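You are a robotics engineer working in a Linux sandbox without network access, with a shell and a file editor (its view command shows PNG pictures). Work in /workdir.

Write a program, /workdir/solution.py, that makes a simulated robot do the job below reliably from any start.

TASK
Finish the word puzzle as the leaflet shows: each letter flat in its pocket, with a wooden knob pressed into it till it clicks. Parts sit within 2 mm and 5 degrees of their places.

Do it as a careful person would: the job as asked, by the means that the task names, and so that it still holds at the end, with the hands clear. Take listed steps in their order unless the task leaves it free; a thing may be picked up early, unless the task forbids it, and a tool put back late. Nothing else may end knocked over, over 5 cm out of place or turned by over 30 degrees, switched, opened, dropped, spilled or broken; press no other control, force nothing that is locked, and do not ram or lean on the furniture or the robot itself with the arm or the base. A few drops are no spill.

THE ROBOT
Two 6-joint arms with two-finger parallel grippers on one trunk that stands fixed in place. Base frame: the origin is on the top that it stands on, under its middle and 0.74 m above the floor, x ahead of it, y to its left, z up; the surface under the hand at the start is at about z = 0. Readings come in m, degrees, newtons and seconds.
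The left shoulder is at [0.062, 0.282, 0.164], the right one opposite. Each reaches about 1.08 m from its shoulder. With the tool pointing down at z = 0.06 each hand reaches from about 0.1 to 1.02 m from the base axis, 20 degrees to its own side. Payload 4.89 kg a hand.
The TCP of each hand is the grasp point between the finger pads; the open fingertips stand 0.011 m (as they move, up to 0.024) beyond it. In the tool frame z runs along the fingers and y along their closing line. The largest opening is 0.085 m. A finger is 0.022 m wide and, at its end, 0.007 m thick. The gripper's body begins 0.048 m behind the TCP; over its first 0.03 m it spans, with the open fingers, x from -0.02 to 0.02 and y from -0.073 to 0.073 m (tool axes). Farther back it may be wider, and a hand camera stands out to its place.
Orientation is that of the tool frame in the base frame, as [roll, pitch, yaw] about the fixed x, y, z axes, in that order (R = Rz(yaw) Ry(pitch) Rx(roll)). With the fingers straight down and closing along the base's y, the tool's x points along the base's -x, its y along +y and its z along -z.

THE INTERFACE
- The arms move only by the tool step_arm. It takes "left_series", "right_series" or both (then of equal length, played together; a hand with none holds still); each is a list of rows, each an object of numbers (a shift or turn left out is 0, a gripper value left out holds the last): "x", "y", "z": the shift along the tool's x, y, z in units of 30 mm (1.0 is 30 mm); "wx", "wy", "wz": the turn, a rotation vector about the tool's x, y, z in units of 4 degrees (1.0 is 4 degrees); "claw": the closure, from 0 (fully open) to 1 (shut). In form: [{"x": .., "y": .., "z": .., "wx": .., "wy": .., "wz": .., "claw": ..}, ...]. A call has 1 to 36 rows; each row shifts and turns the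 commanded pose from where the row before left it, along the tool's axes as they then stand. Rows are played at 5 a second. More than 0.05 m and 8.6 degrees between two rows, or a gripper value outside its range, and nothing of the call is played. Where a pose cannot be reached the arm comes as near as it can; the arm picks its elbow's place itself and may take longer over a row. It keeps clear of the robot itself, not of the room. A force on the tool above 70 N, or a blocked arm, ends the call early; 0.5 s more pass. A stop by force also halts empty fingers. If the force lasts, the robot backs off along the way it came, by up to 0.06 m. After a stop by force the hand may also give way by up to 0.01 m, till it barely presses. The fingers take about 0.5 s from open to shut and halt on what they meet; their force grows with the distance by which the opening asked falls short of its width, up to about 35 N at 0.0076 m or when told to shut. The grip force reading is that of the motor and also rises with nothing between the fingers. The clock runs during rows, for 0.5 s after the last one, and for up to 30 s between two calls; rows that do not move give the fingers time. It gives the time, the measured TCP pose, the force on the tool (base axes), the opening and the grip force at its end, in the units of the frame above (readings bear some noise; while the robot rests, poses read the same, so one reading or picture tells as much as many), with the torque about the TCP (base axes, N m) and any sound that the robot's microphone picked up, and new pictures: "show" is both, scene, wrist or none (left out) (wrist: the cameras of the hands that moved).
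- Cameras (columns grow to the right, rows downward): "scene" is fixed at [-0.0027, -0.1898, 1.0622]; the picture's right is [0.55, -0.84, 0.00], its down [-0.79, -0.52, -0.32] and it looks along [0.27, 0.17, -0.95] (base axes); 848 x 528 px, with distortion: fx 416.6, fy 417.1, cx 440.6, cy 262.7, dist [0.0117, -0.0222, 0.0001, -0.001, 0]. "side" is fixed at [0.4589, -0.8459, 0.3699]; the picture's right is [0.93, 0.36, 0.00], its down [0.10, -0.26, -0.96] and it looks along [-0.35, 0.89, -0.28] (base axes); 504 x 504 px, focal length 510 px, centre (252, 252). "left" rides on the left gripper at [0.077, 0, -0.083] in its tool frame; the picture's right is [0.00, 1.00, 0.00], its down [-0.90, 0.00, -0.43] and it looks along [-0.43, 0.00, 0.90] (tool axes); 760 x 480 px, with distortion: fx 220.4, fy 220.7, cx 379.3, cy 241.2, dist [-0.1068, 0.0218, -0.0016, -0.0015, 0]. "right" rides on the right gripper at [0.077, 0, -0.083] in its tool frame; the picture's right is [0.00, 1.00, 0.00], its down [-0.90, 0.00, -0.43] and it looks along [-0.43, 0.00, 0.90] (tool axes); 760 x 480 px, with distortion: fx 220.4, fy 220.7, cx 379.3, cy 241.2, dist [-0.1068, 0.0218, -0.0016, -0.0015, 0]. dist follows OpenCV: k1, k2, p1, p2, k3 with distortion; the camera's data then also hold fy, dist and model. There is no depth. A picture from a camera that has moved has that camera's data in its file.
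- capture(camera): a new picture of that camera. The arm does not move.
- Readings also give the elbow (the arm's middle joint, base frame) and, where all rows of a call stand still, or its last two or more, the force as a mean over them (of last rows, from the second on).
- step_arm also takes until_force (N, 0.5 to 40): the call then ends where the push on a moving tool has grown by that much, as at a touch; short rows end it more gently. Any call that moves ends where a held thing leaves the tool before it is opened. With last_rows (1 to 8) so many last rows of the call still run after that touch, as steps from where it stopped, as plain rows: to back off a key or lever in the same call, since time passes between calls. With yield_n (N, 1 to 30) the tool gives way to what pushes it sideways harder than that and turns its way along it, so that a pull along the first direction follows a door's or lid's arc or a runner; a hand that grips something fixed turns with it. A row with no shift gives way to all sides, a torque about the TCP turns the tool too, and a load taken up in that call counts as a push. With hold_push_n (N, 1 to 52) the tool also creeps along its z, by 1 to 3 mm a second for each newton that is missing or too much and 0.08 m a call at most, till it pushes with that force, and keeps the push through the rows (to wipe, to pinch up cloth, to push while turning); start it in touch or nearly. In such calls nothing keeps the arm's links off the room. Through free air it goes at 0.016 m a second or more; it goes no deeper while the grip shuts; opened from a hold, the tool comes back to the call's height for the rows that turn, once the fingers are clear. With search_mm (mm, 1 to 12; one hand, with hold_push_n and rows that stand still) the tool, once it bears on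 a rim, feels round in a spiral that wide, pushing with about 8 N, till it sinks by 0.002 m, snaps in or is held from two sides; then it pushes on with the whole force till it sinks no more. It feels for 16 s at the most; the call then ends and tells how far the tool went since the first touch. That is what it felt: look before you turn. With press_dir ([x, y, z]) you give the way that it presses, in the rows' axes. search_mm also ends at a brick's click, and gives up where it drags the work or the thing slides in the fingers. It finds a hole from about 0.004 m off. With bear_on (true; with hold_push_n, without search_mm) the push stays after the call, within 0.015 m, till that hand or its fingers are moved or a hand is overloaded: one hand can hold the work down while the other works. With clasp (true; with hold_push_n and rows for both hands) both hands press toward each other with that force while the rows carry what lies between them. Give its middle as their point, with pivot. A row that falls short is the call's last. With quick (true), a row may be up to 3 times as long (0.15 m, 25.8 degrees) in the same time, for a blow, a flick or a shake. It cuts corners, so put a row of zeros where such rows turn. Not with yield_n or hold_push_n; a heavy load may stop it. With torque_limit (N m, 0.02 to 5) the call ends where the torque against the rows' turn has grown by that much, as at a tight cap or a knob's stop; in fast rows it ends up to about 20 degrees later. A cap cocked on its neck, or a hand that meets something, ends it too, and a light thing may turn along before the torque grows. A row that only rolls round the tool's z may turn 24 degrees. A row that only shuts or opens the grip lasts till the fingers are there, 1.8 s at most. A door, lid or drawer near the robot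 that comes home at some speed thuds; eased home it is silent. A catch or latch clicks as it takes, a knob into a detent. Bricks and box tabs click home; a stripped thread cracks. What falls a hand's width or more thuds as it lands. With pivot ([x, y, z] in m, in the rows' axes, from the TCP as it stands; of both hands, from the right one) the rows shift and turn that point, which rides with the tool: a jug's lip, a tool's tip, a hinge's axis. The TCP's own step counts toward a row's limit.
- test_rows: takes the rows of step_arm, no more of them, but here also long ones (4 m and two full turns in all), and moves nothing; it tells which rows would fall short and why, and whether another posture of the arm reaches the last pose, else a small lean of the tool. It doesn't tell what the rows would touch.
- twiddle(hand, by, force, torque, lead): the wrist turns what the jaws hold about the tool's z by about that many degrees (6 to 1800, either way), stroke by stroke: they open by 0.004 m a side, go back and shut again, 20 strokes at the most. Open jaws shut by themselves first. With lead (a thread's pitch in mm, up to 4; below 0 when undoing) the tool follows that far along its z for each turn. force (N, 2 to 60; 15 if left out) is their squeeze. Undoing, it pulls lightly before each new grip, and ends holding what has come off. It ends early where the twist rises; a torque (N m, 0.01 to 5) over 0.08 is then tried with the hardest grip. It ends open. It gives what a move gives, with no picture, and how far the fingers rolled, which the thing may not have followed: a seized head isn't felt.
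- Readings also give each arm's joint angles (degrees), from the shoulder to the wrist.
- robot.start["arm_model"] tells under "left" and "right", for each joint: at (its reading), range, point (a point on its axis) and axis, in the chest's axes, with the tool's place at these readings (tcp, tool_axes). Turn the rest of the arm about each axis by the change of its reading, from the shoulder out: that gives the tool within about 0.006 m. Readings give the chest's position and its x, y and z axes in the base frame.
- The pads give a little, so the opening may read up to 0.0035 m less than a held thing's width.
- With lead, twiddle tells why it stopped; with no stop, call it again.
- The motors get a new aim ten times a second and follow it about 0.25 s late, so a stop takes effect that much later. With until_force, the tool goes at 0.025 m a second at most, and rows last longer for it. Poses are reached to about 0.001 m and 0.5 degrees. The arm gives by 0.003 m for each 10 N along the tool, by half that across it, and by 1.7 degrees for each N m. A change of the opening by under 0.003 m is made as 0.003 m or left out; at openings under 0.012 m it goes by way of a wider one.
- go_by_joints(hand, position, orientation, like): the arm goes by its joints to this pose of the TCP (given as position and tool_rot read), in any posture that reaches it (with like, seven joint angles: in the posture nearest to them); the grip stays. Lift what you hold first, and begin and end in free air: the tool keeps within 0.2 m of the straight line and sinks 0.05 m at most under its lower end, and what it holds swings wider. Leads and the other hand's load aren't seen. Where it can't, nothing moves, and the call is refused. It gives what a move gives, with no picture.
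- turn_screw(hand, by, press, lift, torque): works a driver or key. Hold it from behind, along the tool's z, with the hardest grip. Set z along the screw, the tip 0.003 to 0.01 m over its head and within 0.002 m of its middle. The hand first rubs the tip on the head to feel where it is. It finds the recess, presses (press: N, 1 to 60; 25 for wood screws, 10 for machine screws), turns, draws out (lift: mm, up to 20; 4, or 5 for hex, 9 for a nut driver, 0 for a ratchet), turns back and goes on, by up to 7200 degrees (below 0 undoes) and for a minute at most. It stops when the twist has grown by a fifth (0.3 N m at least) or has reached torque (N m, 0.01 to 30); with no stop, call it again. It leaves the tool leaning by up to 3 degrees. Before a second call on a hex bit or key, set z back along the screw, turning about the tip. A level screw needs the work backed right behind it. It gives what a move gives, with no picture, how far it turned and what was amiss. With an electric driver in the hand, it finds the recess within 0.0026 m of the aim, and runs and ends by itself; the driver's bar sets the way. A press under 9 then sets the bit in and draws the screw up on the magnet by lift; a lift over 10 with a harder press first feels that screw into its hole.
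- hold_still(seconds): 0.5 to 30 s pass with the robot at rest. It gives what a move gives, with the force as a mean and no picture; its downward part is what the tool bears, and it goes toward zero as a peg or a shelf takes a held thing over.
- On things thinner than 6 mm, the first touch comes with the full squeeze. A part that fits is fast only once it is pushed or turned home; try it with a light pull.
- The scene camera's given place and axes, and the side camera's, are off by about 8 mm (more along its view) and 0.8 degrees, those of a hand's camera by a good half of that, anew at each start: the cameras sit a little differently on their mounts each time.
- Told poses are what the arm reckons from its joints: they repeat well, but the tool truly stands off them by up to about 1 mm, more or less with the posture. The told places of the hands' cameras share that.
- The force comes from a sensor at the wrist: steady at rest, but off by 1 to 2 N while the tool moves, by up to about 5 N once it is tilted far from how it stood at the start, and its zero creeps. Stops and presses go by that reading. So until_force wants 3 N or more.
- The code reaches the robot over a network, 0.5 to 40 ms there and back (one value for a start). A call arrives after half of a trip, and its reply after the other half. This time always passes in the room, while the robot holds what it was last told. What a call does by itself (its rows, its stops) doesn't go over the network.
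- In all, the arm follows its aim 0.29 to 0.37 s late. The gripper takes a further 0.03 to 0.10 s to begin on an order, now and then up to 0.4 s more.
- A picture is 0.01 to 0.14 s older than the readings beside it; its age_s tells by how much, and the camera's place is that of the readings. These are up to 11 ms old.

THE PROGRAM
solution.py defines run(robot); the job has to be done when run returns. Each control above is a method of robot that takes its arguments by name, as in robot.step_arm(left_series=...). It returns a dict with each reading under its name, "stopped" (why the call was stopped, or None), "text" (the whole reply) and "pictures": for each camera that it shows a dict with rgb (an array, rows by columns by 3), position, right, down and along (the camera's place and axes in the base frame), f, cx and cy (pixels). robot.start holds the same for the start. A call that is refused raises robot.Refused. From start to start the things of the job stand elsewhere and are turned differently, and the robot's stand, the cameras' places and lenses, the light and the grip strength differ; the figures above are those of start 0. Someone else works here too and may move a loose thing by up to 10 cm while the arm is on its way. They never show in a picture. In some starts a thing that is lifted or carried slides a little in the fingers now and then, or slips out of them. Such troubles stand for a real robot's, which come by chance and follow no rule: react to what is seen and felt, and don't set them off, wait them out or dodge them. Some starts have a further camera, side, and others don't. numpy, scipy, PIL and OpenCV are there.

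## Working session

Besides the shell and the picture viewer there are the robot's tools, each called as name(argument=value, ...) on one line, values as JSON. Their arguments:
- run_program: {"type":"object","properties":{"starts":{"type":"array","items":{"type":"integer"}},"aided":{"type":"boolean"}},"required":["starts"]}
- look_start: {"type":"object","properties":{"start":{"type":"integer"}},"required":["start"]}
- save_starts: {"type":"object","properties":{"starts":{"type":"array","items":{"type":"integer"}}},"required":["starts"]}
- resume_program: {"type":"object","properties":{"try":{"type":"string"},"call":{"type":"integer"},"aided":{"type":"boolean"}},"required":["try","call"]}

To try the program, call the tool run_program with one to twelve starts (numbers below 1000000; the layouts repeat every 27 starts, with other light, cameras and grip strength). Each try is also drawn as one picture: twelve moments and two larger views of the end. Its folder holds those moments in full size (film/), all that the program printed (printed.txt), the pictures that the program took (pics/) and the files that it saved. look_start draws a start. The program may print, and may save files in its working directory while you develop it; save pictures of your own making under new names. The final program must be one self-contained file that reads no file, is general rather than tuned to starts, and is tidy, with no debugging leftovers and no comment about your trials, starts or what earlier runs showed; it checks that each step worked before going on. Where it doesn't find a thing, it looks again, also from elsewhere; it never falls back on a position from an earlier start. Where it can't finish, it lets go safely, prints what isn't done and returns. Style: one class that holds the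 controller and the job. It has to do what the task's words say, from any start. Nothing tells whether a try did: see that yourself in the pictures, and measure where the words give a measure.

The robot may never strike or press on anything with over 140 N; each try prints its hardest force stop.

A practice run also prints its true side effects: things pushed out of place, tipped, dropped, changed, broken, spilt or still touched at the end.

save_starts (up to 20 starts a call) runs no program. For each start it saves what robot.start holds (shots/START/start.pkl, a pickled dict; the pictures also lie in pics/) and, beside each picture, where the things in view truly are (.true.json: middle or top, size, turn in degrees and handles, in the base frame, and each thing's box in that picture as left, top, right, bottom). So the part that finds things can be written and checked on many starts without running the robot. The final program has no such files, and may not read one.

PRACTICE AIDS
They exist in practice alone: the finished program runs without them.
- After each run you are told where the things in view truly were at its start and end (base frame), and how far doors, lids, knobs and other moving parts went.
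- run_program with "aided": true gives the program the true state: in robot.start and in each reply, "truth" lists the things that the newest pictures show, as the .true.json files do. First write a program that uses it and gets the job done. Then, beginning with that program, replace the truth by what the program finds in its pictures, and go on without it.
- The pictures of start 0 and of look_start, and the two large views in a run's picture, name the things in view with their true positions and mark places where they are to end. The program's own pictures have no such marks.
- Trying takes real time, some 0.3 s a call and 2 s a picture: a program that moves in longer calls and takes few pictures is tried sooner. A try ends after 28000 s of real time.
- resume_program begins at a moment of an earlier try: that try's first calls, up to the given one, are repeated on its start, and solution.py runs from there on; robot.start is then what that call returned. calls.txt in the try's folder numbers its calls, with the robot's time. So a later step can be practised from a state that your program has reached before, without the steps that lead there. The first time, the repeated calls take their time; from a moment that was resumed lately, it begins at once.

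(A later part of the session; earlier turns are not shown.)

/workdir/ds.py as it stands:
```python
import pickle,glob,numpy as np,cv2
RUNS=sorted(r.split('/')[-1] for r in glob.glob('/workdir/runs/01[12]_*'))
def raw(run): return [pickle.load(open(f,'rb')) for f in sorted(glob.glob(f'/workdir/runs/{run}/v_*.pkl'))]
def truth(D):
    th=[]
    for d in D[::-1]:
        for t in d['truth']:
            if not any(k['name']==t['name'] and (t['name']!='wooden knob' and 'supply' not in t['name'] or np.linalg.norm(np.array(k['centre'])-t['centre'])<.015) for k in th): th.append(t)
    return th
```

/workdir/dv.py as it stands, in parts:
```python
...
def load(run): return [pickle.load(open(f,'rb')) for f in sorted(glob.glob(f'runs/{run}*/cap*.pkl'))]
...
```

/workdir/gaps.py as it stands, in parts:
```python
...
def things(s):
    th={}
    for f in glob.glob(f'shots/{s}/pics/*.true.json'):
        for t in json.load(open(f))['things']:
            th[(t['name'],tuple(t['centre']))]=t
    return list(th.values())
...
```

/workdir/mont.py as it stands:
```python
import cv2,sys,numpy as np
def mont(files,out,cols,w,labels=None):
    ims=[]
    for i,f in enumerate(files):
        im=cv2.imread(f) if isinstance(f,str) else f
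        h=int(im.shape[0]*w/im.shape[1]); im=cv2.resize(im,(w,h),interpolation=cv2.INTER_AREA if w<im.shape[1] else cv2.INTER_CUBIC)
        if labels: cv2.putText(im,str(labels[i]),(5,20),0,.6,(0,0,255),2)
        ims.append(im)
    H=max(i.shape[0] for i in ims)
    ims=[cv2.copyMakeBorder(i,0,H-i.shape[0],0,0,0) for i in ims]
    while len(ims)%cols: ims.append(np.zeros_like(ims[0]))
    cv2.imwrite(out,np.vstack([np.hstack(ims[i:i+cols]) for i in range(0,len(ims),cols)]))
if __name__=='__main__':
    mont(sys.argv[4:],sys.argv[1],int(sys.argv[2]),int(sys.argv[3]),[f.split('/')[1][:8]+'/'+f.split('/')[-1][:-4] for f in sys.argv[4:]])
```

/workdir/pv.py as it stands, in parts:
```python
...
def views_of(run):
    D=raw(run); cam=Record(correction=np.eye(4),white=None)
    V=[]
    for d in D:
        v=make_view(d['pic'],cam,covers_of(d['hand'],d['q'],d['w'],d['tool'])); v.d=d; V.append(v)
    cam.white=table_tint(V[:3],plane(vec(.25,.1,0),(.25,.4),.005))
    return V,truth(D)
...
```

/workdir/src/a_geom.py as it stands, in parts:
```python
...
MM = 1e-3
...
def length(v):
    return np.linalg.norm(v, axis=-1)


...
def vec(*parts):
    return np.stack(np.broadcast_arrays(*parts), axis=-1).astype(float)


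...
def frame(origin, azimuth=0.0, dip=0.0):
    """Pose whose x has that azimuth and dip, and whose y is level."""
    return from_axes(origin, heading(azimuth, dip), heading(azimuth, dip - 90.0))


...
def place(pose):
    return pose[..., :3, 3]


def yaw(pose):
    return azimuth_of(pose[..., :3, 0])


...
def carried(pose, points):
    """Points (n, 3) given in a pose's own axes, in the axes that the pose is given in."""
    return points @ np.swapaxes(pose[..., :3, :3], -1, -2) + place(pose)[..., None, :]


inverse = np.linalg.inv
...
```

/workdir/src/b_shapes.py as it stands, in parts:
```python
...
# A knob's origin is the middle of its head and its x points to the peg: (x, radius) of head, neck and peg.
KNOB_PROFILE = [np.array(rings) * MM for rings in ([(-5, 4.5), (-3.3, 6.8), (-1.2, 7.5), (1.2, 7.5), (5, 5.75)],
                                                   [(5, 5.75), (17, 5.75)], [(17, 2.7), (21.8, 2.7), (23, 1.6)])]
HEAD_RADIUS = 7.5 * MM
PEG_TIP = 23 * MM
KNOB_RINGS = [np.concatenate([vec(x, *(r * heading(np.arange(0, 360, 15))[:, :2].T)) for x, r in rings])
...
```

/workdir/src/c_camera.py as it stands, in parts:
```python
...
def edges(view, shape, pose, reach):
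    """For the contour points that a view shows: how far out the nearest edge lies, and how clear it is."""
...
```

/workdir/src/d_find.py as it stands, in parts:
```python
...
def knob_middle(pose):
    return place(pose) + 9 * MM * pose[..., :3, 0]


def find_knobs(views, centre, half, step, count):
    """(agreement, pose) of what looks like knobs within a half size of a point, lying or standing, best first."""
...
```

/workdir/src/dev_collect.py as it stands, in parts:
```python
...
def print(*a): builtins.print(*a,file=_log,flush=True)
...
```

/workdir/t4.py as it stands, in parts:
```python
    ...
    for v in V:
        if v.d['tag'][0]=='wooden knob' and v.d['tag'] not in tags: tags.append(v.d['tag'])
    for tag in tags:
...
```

View /workdir/v/k0.png

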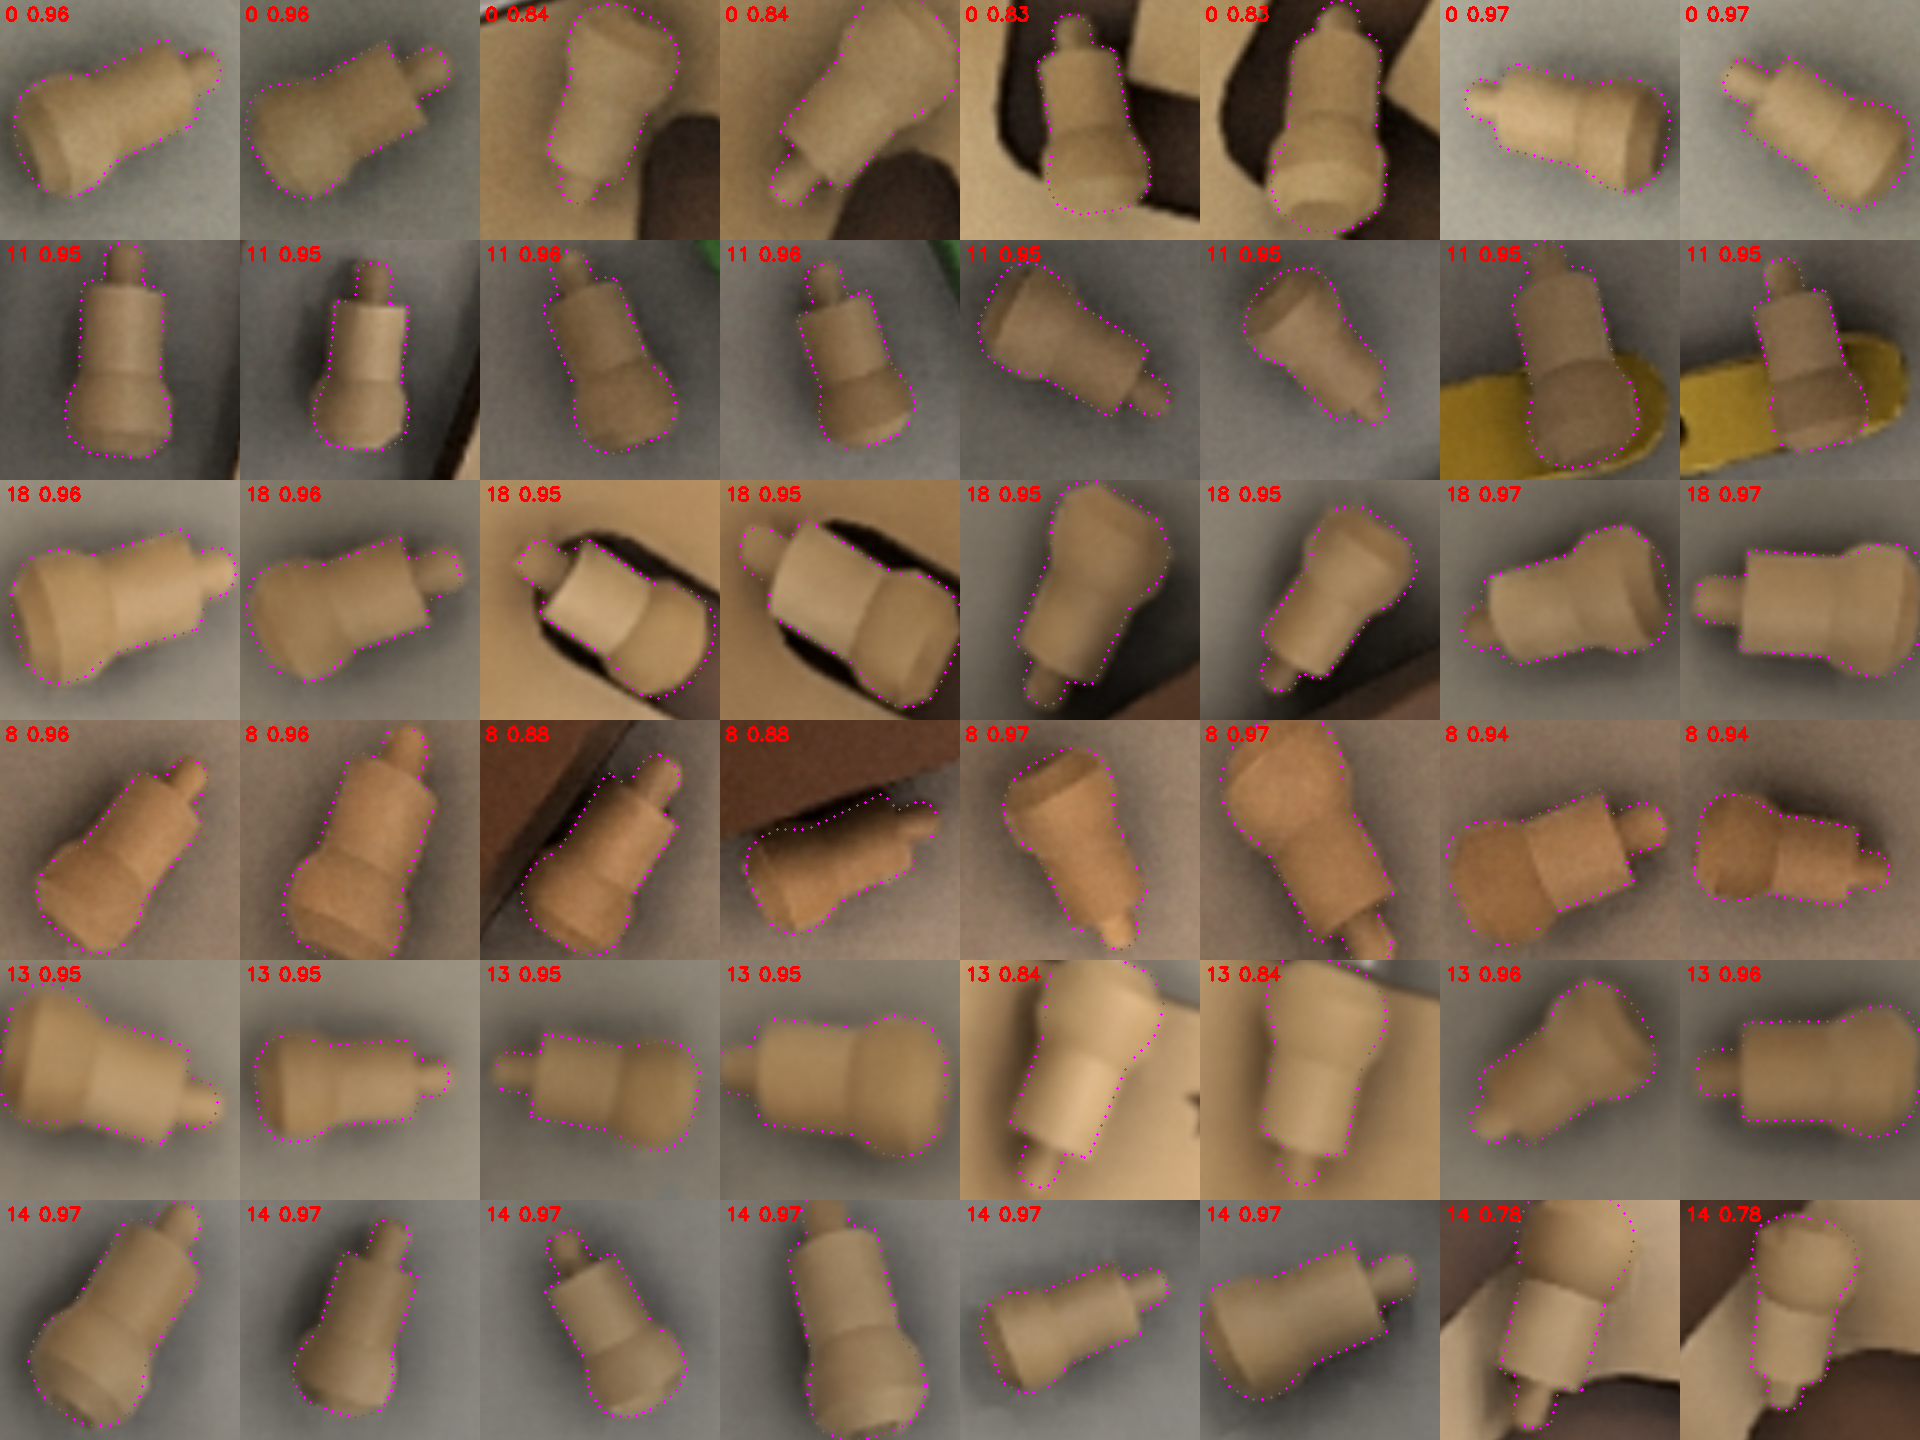

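View /workdir/v/k1.png

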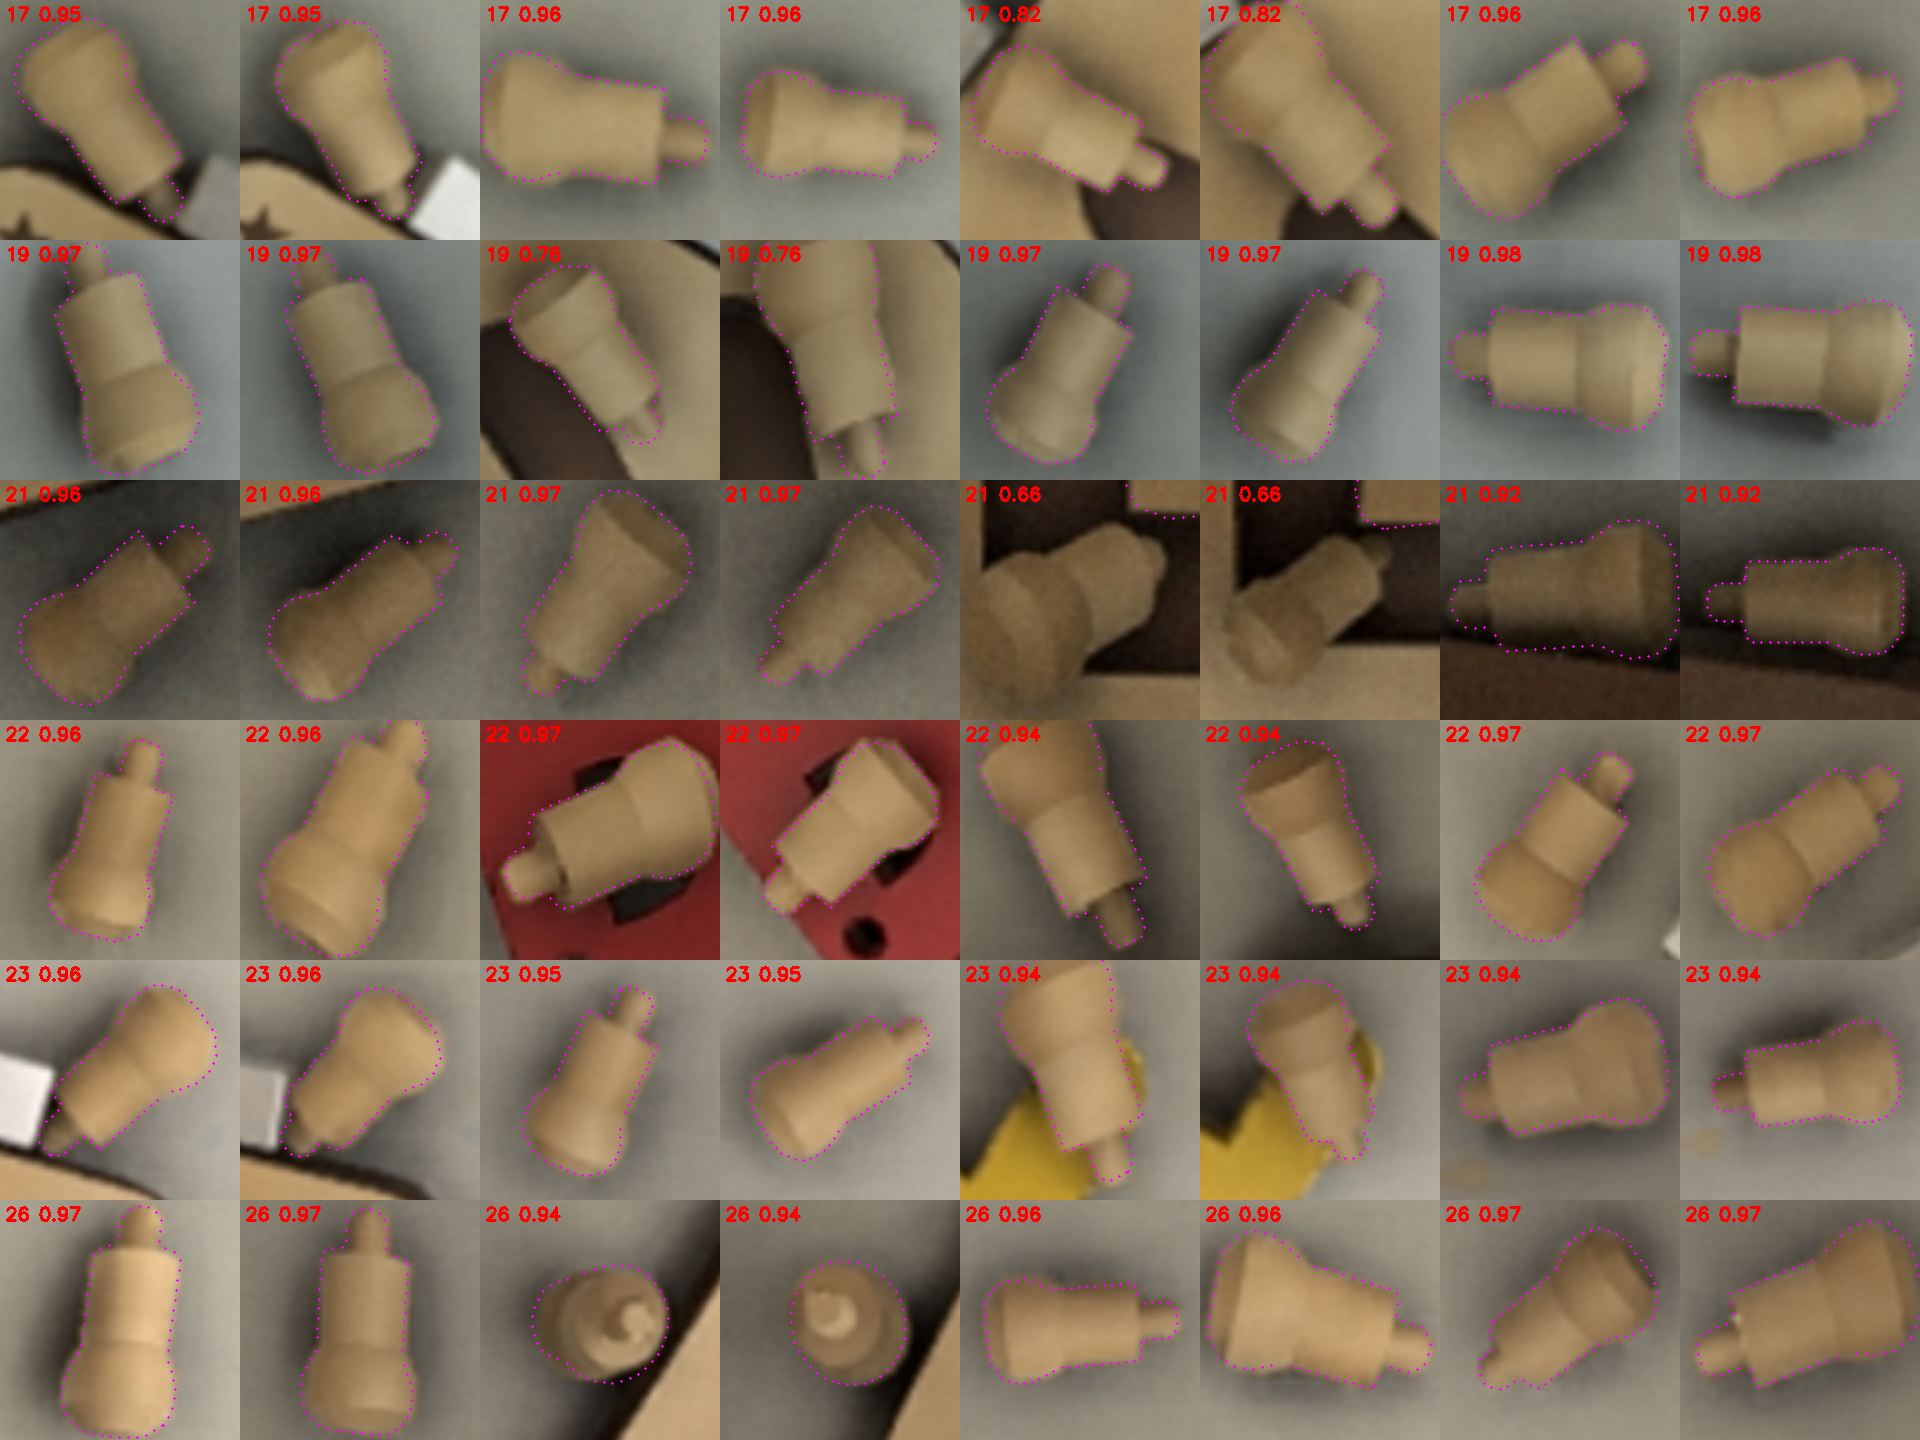

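View /workdir/v/k2.png

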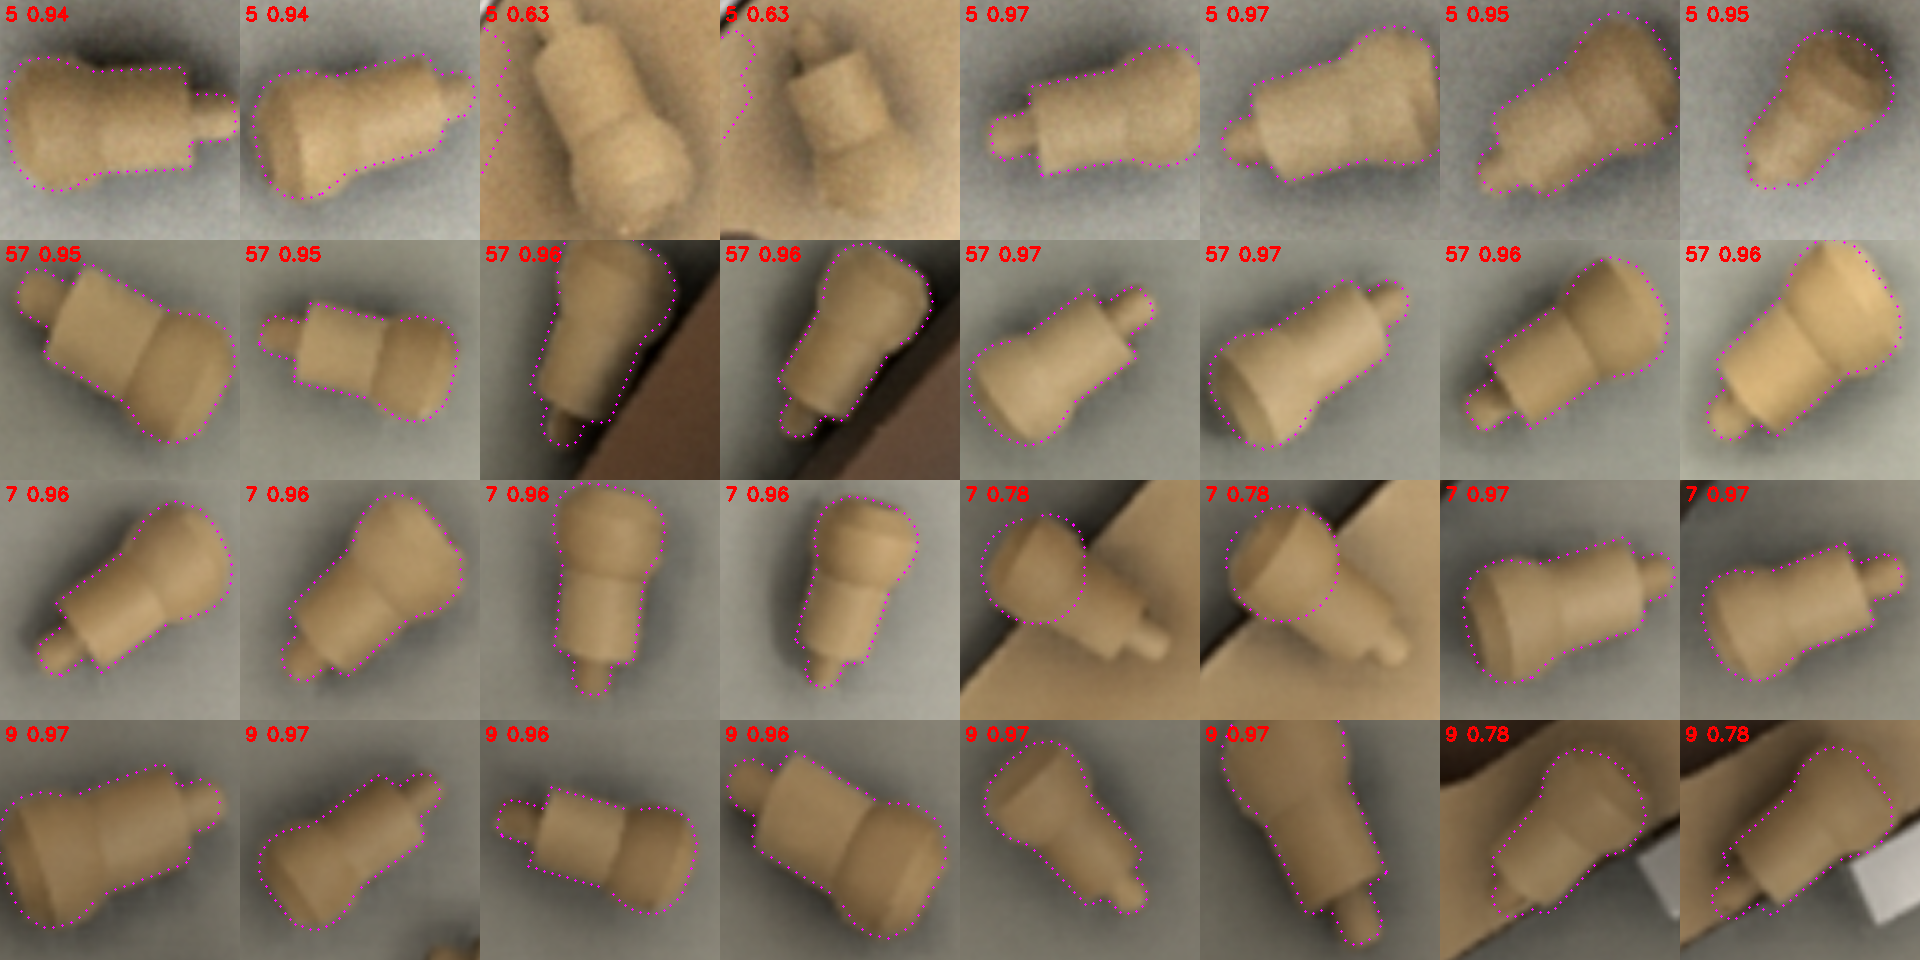

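```bash
cd /workdir && cat > t5.py <<'EOF'
from pv import *
import sys
C=pickle.load(open('cal.pkl','rb'))
R=[];D=[];DD=[]
for run in RUNS:
    V,T=views_of(run); V[0].camera.correction,B=C[run]
    tags=[]
    for v in V:
        if v.d['tag'][0]=='wooden knob' and v.d['tag'] not in tags: tags.append(v.d['tag'])
    for tag in tags:
        W=[v for v in V if v.d['tag']==tag]
        c=np.array(tag[1]); tr=min([k for k in W[-1].d['truth'] if k['name']=='wooden knob'],key=lambda k:length(c-k['centre'])); c=np.array(tr['centre'])
        if c[2]>.007: continue
        K=find_knobs(W,c*[1,1,0],.02,1.2*MM,1)
        a,P=K[0]
        D.append([*(knob_middle(P)-c)*1e3,-np.degrees(np.arcsin(P[2,0])),c[2]*1e3])
        P=frame(vec(*place(P)[:2],c[2]+.009*np.sin(np.radians(7))),yaw(P),7)
        P=fit(W,SHAPES['knob'],P,np.array([.01,.01,1e-6,1e-3,1e-3,20]))
        DD.append((knob_middle(P)-c)*1e3)
        for v in W:
            e=edges(v,SHAPES['knob'],P,1.5*MM); p=carried(inverse(P),e.points)*1e3; n=e.normals@P[:3,:3]
            R.append(np.c_[p[:,0],length(p[:,1:]),n[:,0],e.offset*1e3,e.clear,e.normals[:,2]])
R=np.concatenate(R); R=R[R[:,4]>.5]; D=np.array(D); print(D.mean(0),D.std(0))
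for x in np.arange(-6,24,1.):
    for side in (0,1):
        r=R[(np.abs(R[:,0]-x)<=.5)&((np.abs(R[:,2])>.7)==side)]
        if len(r)>20: print(x,side,len(r),np.median(r[:,1]).round(1),np.median(r[:,3]).round(2),r[:,3].std().round(2))
for z in np.arange(-.6,.7,.15):
    r=R[np.abs(R[:,5]-z)<.075]
    if len(r)>10: print('nz',round(z,2),len(r),np.median(r[:,3]).round(2))
EOF
python t5.py
```

```text
[-0.51  0.15  2.14  8.36  6.08] [ 3.47  3.43  1.78 10.54  0.27]
-5.0 1 860 4.5 0.36 0.29
-4.0 1 256 5.8 0.2 0.22
-3.0 0 220 6.8 0.13 0.25
-3.0 1 22 6.7 0.05 0.22
-2.0 0 178 7.2 0.35 0.22
-1.0 0 156 7.5 0.31 0.24
0.0 0 172 7.5 0.41 0.31
1.0 0 191 7.5 0.42 0.28
2.0 0 180 7.1 0.79 0.29
3.0 0 184 6.6 1.0 0.28
4.0 0 167 6.2 1.01 0.26
5.0 0 26 5.9 0.88 0.27
6.0 0 171 5.8 0.69 0.31
7.0 0 140 5.8 0.53 0.25
8.0 0 150 5.7 0.53 0.24
9.0 0 143 5.8 0.49 0.29
10.0 0 187 5.8 0.52 0.27
11.0 0 163 5.8 0.51 0.28
12.0 0 155 5.8 0.5 0.29
13.0 0 162 5.8 0.51 0.23
14.0 0 117 5.8 0.5 0.28
15.0 0 164 5.8 0.49 0.27
16.0 0 180 5.8 0.39 0.3
17.0 0 189 5.7 0.2 0.39
17.0 1 400 5.7 0.45 0.31
18.0 0 58 2.7 0.61 0.57
19.0 0 130 2.7 0.58 0.4
20.0 0 154 2.7 0.47 0.27
21.0 0 149 2.7 0.36 0.29
22.0 0 232 2.6 0.41 0.3
23.0 1 359 1.6 0.78 0.27
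nz -0.3 21 0.11
nz -0.15 1722 0.39
nz 0.0 1375 0.38
nz 0.15 1631 0.55
nz 0.3 1267 0.58
```

```bash
cd /workdir && python - <<'EOF'
import re
s=open('src/b_shapes.py').read()
old=s[s.index("KNOB_PROFILE = "):s.index("HEAD_RADIUS")]
new='''KNOB_PROFILE = [np.array(rings) * MM for rings in (
    [(-5.35, 4.7), (-3.3, 6.95), (-1.3, 7.8), (2, 7.9), (3.5, 7.4), (5.5, 6.4)],
    [(5.5, 6.28), (17.4, 6.25)], [(17.4, 3.2), (22, 3.05), (23.7, 1.8)])]
'''
open('src/b_shapes.py','w').write(s.replace(old,new))
EOF
python t5.py | head -3
python - <<'EOF'
import sys; sys.path.insert(0,'/workdir')
from ds import *
from mont import mont
ims=[];labs=[]
for r in RUNS[:12]:
    D=raw(r); ims.append(D[1]['pic']['rgb'][...,::-1].copy()); labs.append(r[9:])
mont(ims,'/workdir/v/a.png',3,640,labs)
EOF
```

```text
[-0.61  0.14  0.64  9.05  6.08] [ 3.9   3.77  1.39 10.91  0.27]
-5.0 1 982 4.7 0.04 0.3
-4.0 0 57 6.5 -0.05 0.2
```

View /workdir/v/a.png

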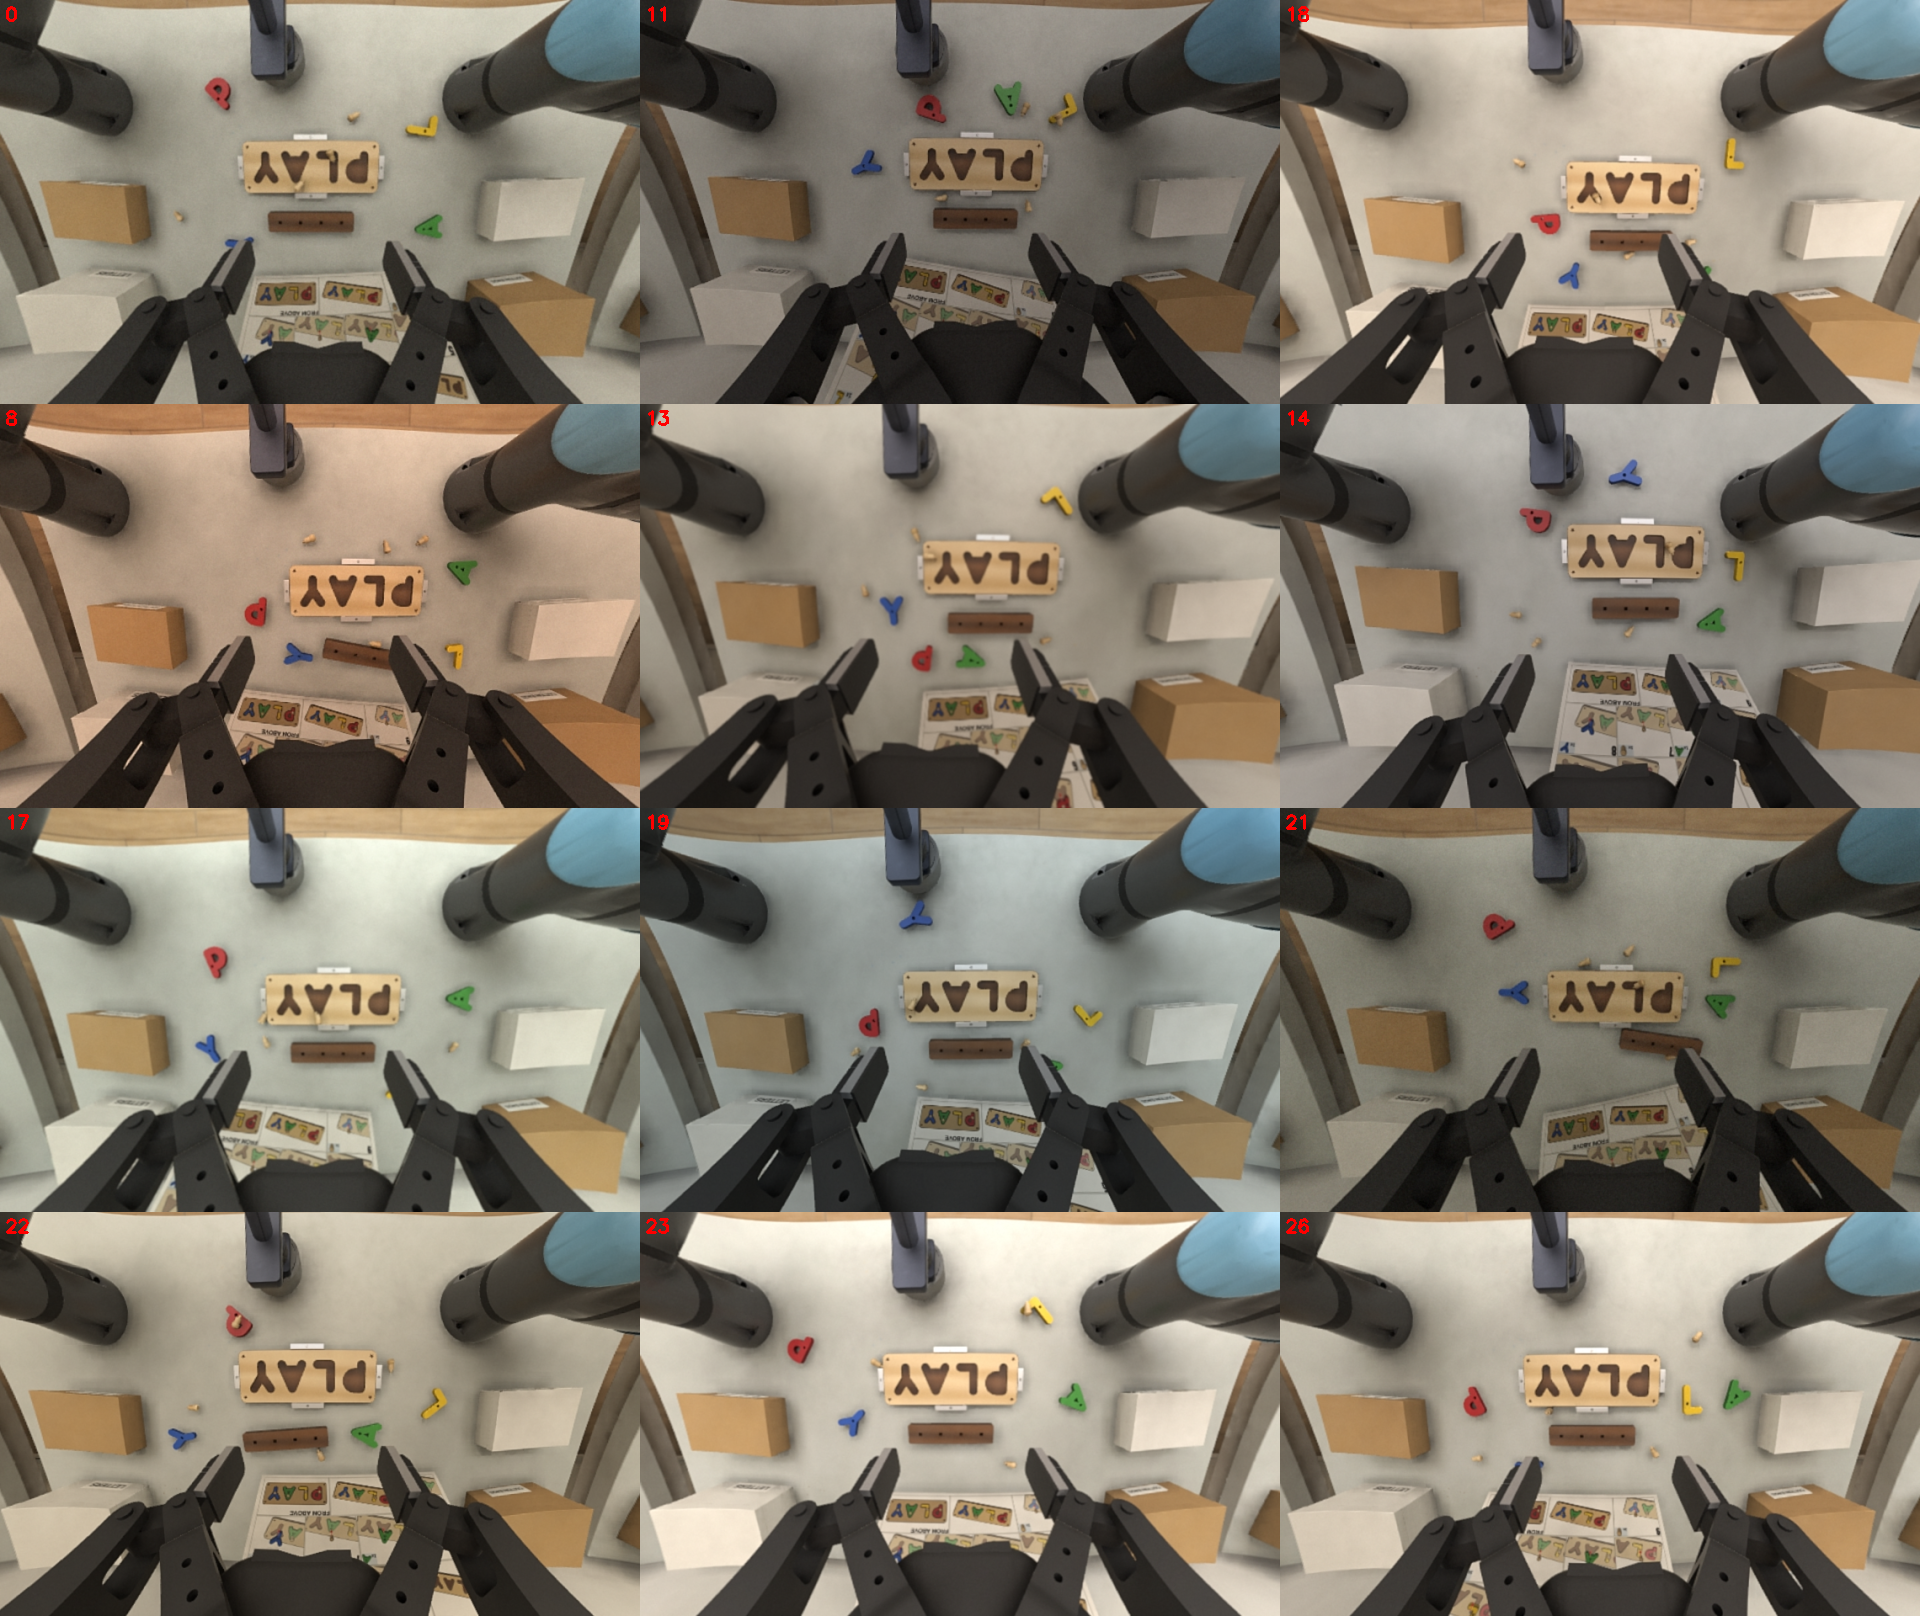

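```bash
cd /workdir && cat gaps.py && python - <<'EOF'
from gaps import things
import numpy as np
for s in range(27):
    T=things(s)
    B=[t for t in T if 'board' in t['name']]
    if not B: print(s,'noboard'); continue
    b=np.array(B[0]['centre']); o=f"{s:2d} B{b[:2].round(2)}"
    for t in sorted([t for t in T if 'supply' in t['name'] or 'leaflet' in t['name']],key=lambda t:(t['size'][2],t['centre'][1])):
        d=np.array(t['centre'])-b; o+=f" |{d[0]:.2f},{d[1]:.2f},{t['yaw']:.0f}"
    P=np.array([t['centre'] for t in T if 'letter' in t['name'] or 'wooden knob'==t['name']])-b
    print(o,' py',P[:,1].min().round(2),P[:,1].max().round(2),'px',P[:,0].min().round(2),P[:,0].max().round(2))
print({(t['name'],tuple(t['size'])) for s in range(27) for t in things(s)})
EOF
```

```text
import json,glob,pickle,numpy as np
def things(s):
    th={}
    for f in glob.glob(f'shots/{s}/pics/*.true.json'):
        for t in json.load(open(f))['things']:
            th[(t['name'],tuple(t['centre']))]=t
    return list(th.values())
if __name__=='__main__':
  for s in range(28):
    T=things(s); d=pickle.load(open(f'shots/{s}/start.pkl','rb'))
    o=[]
    for b in T:
        if 'supply' in b['name'] or b['name']=='leaflet':
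            a=np.radians(b['yaw']);R=np.array([[np.cos(a),-np.sin(a)],[np.sin(a),np.cos(a)]])
            g=min((np.linalg.norm(np.maximum(np.abs((np.array(p['centre'][:2])-b['centre'][:2])@R)-np.array(b['size'][:2])/2,0)),p['name'][:3]) for p in T if 'letter' in p['name'] or p['name']=='wooden knob')
            o.append(f"{b['name'][:5]}({b['centre'][0]:.2f},{b['centre'][1]:.2f})h{b['size'][2]*1e3:.0f}:{g[0]*1e3:.0f}{g[1]}")
    print(s,np.round(d['left_position'],2),np.round(d['right_position'],2),d['left_tool_rot'][2],d['right_tool_rot'][2],' '.join(o))
0 noboard
 1 B[0.26 0.21] |0.09,-0.50,-94 |0.08,0.50,-87 |0.35,0.52,-85 |0.36,0.02,-98  py -0.22 0.24 px -0.15 0.19
2 noboard
3 noboard
 4 B[0.26 0.11] |0.08,0.50,-87 |0.35,0.52,-85 |0.40,0.00,-91  py -0.22 0.35 px -0.07 0.2
 5 B[0.16 0.11] |0.08,0.50,-87 |0.35,0.52,-85 |0.39,-0.02,-92  py -0.22 0.3 px -0.13 0.22
 6 B[0.26 0.11] |0.08,0.50,-87 |0.35,0.52,-85 |0.37,-0.02,-92  py -0.3 0.3 px -0.07 0.16
7 noboard
 8 B[0.26 0.16] |0.09,-0.50,-94 |0.08,0.50,-87 |0.35,0.52,-85 |0.36,-0.08,-97  py -0.22 0.25 px -0.11 0.16
9 noboard
10 B[0.26 0.21] |0.09,-0.50,-94 |0.08,0.50,-87 |0.34,-0.53,-92 |0.35,0.52,-85 |0.40,0.07,-89  py -0.21 0.35 px -0.15 0.21
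11 B[0.22 0.11] |0.08,0.50,-87 |0.35,0.52,-85 |0.35,-0.02,-100  py -0.25 0.18 px -0.14 0.09
12 noboard
13 B[0.22 0.16] |0.08,0.50,-87 |0.35,-0.53,-92 |0.35,0.52,-85 |0.38,0.06,-86  py -0.28 0.13 px -0.13 0.21
14 noboard
15 B[0.26 0.11] |0.08,0.50,-87 |0.35,0.52,-85 |0.38,0.01,-91  py -0.26 0.24 px -0.12 0.22
16 B[0.26 0.21] |0.09,-0.50,-94 |0.08,0.50,-87 |0.34,-0.53,-92 |0.35,0.52,-85 |0.35,-0.05,-89  py -0.34 0.29 px -0.18 0.2
17 B[0.26 0.11] |0.08,0.50,-87 |0.35,0.52,-85 |0.36,-0.12,-95  py -0.29 0.29 px -0.09 0.21
18 B[0.26 0.16] |0.08,0.50,-87 |0.35,0.52,-85 |0.40,-0.04,-90  py -0.25 0.23 px -0.08 0.22
19 B[0.26 0.11] |0.09,-0.50,-94 |0.08,0.50,-87 |0.34,-0.53,-92 |0.35,0.52,-85 |0.36,0.07,-95  py -0.28 0.27 px -0.16 0.22
20 B[0.22 0.06] |0.08,0.50,-87 |0.35,0.52,-85 |0.38,-0.01,-93  py -0.26 0.25 px -0.16 0.21
21 B[0.26 0.11] |0.08,0.50,-87 |0.35,0.52,-85 |0.34,0.05,-75  py -0.25 0.24 px -0.15 0.14
22 noboard
23 noboard
24 B[0.16 0.06] |0.08,0.50,-87 |0.35,0.52,-85 |0.39,0.03,-94  py -0.21 0.2 px -0.17 0.16
25 noboard
26 B[0.22 0.06] |0.35,-0.53,-92 |0.35,0.52,-85 |0.37,-0.05,-90  py -0.28 0.32 px -0.1 0.2
{('wooden knob', (0.015, 0.015, 0.028)), ('knob block', (0.19, 0.044, 0.017)), ('brown supply box', (0.19, 0.13, 0.055)), ('yellow letter', (0.044, 0.066, 0.011)), ('white supply box', (0.19, 0.13, 0.055)), ('brown supply box', (0.2, 0.15, 0.1)), ('green letter', (0.057, 0.066, 0.011)), ('white supply box', (0.2, 0.15, 0.1)), ('leaflet', (0.42, 0.193, 0.265)), ('puzzle board', (0.29, 0.11, 0.011)), ('blue letter', (0.052, 0.066, 0.011)), ('red letter', (0.045, 0.066, 0.011))}
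```

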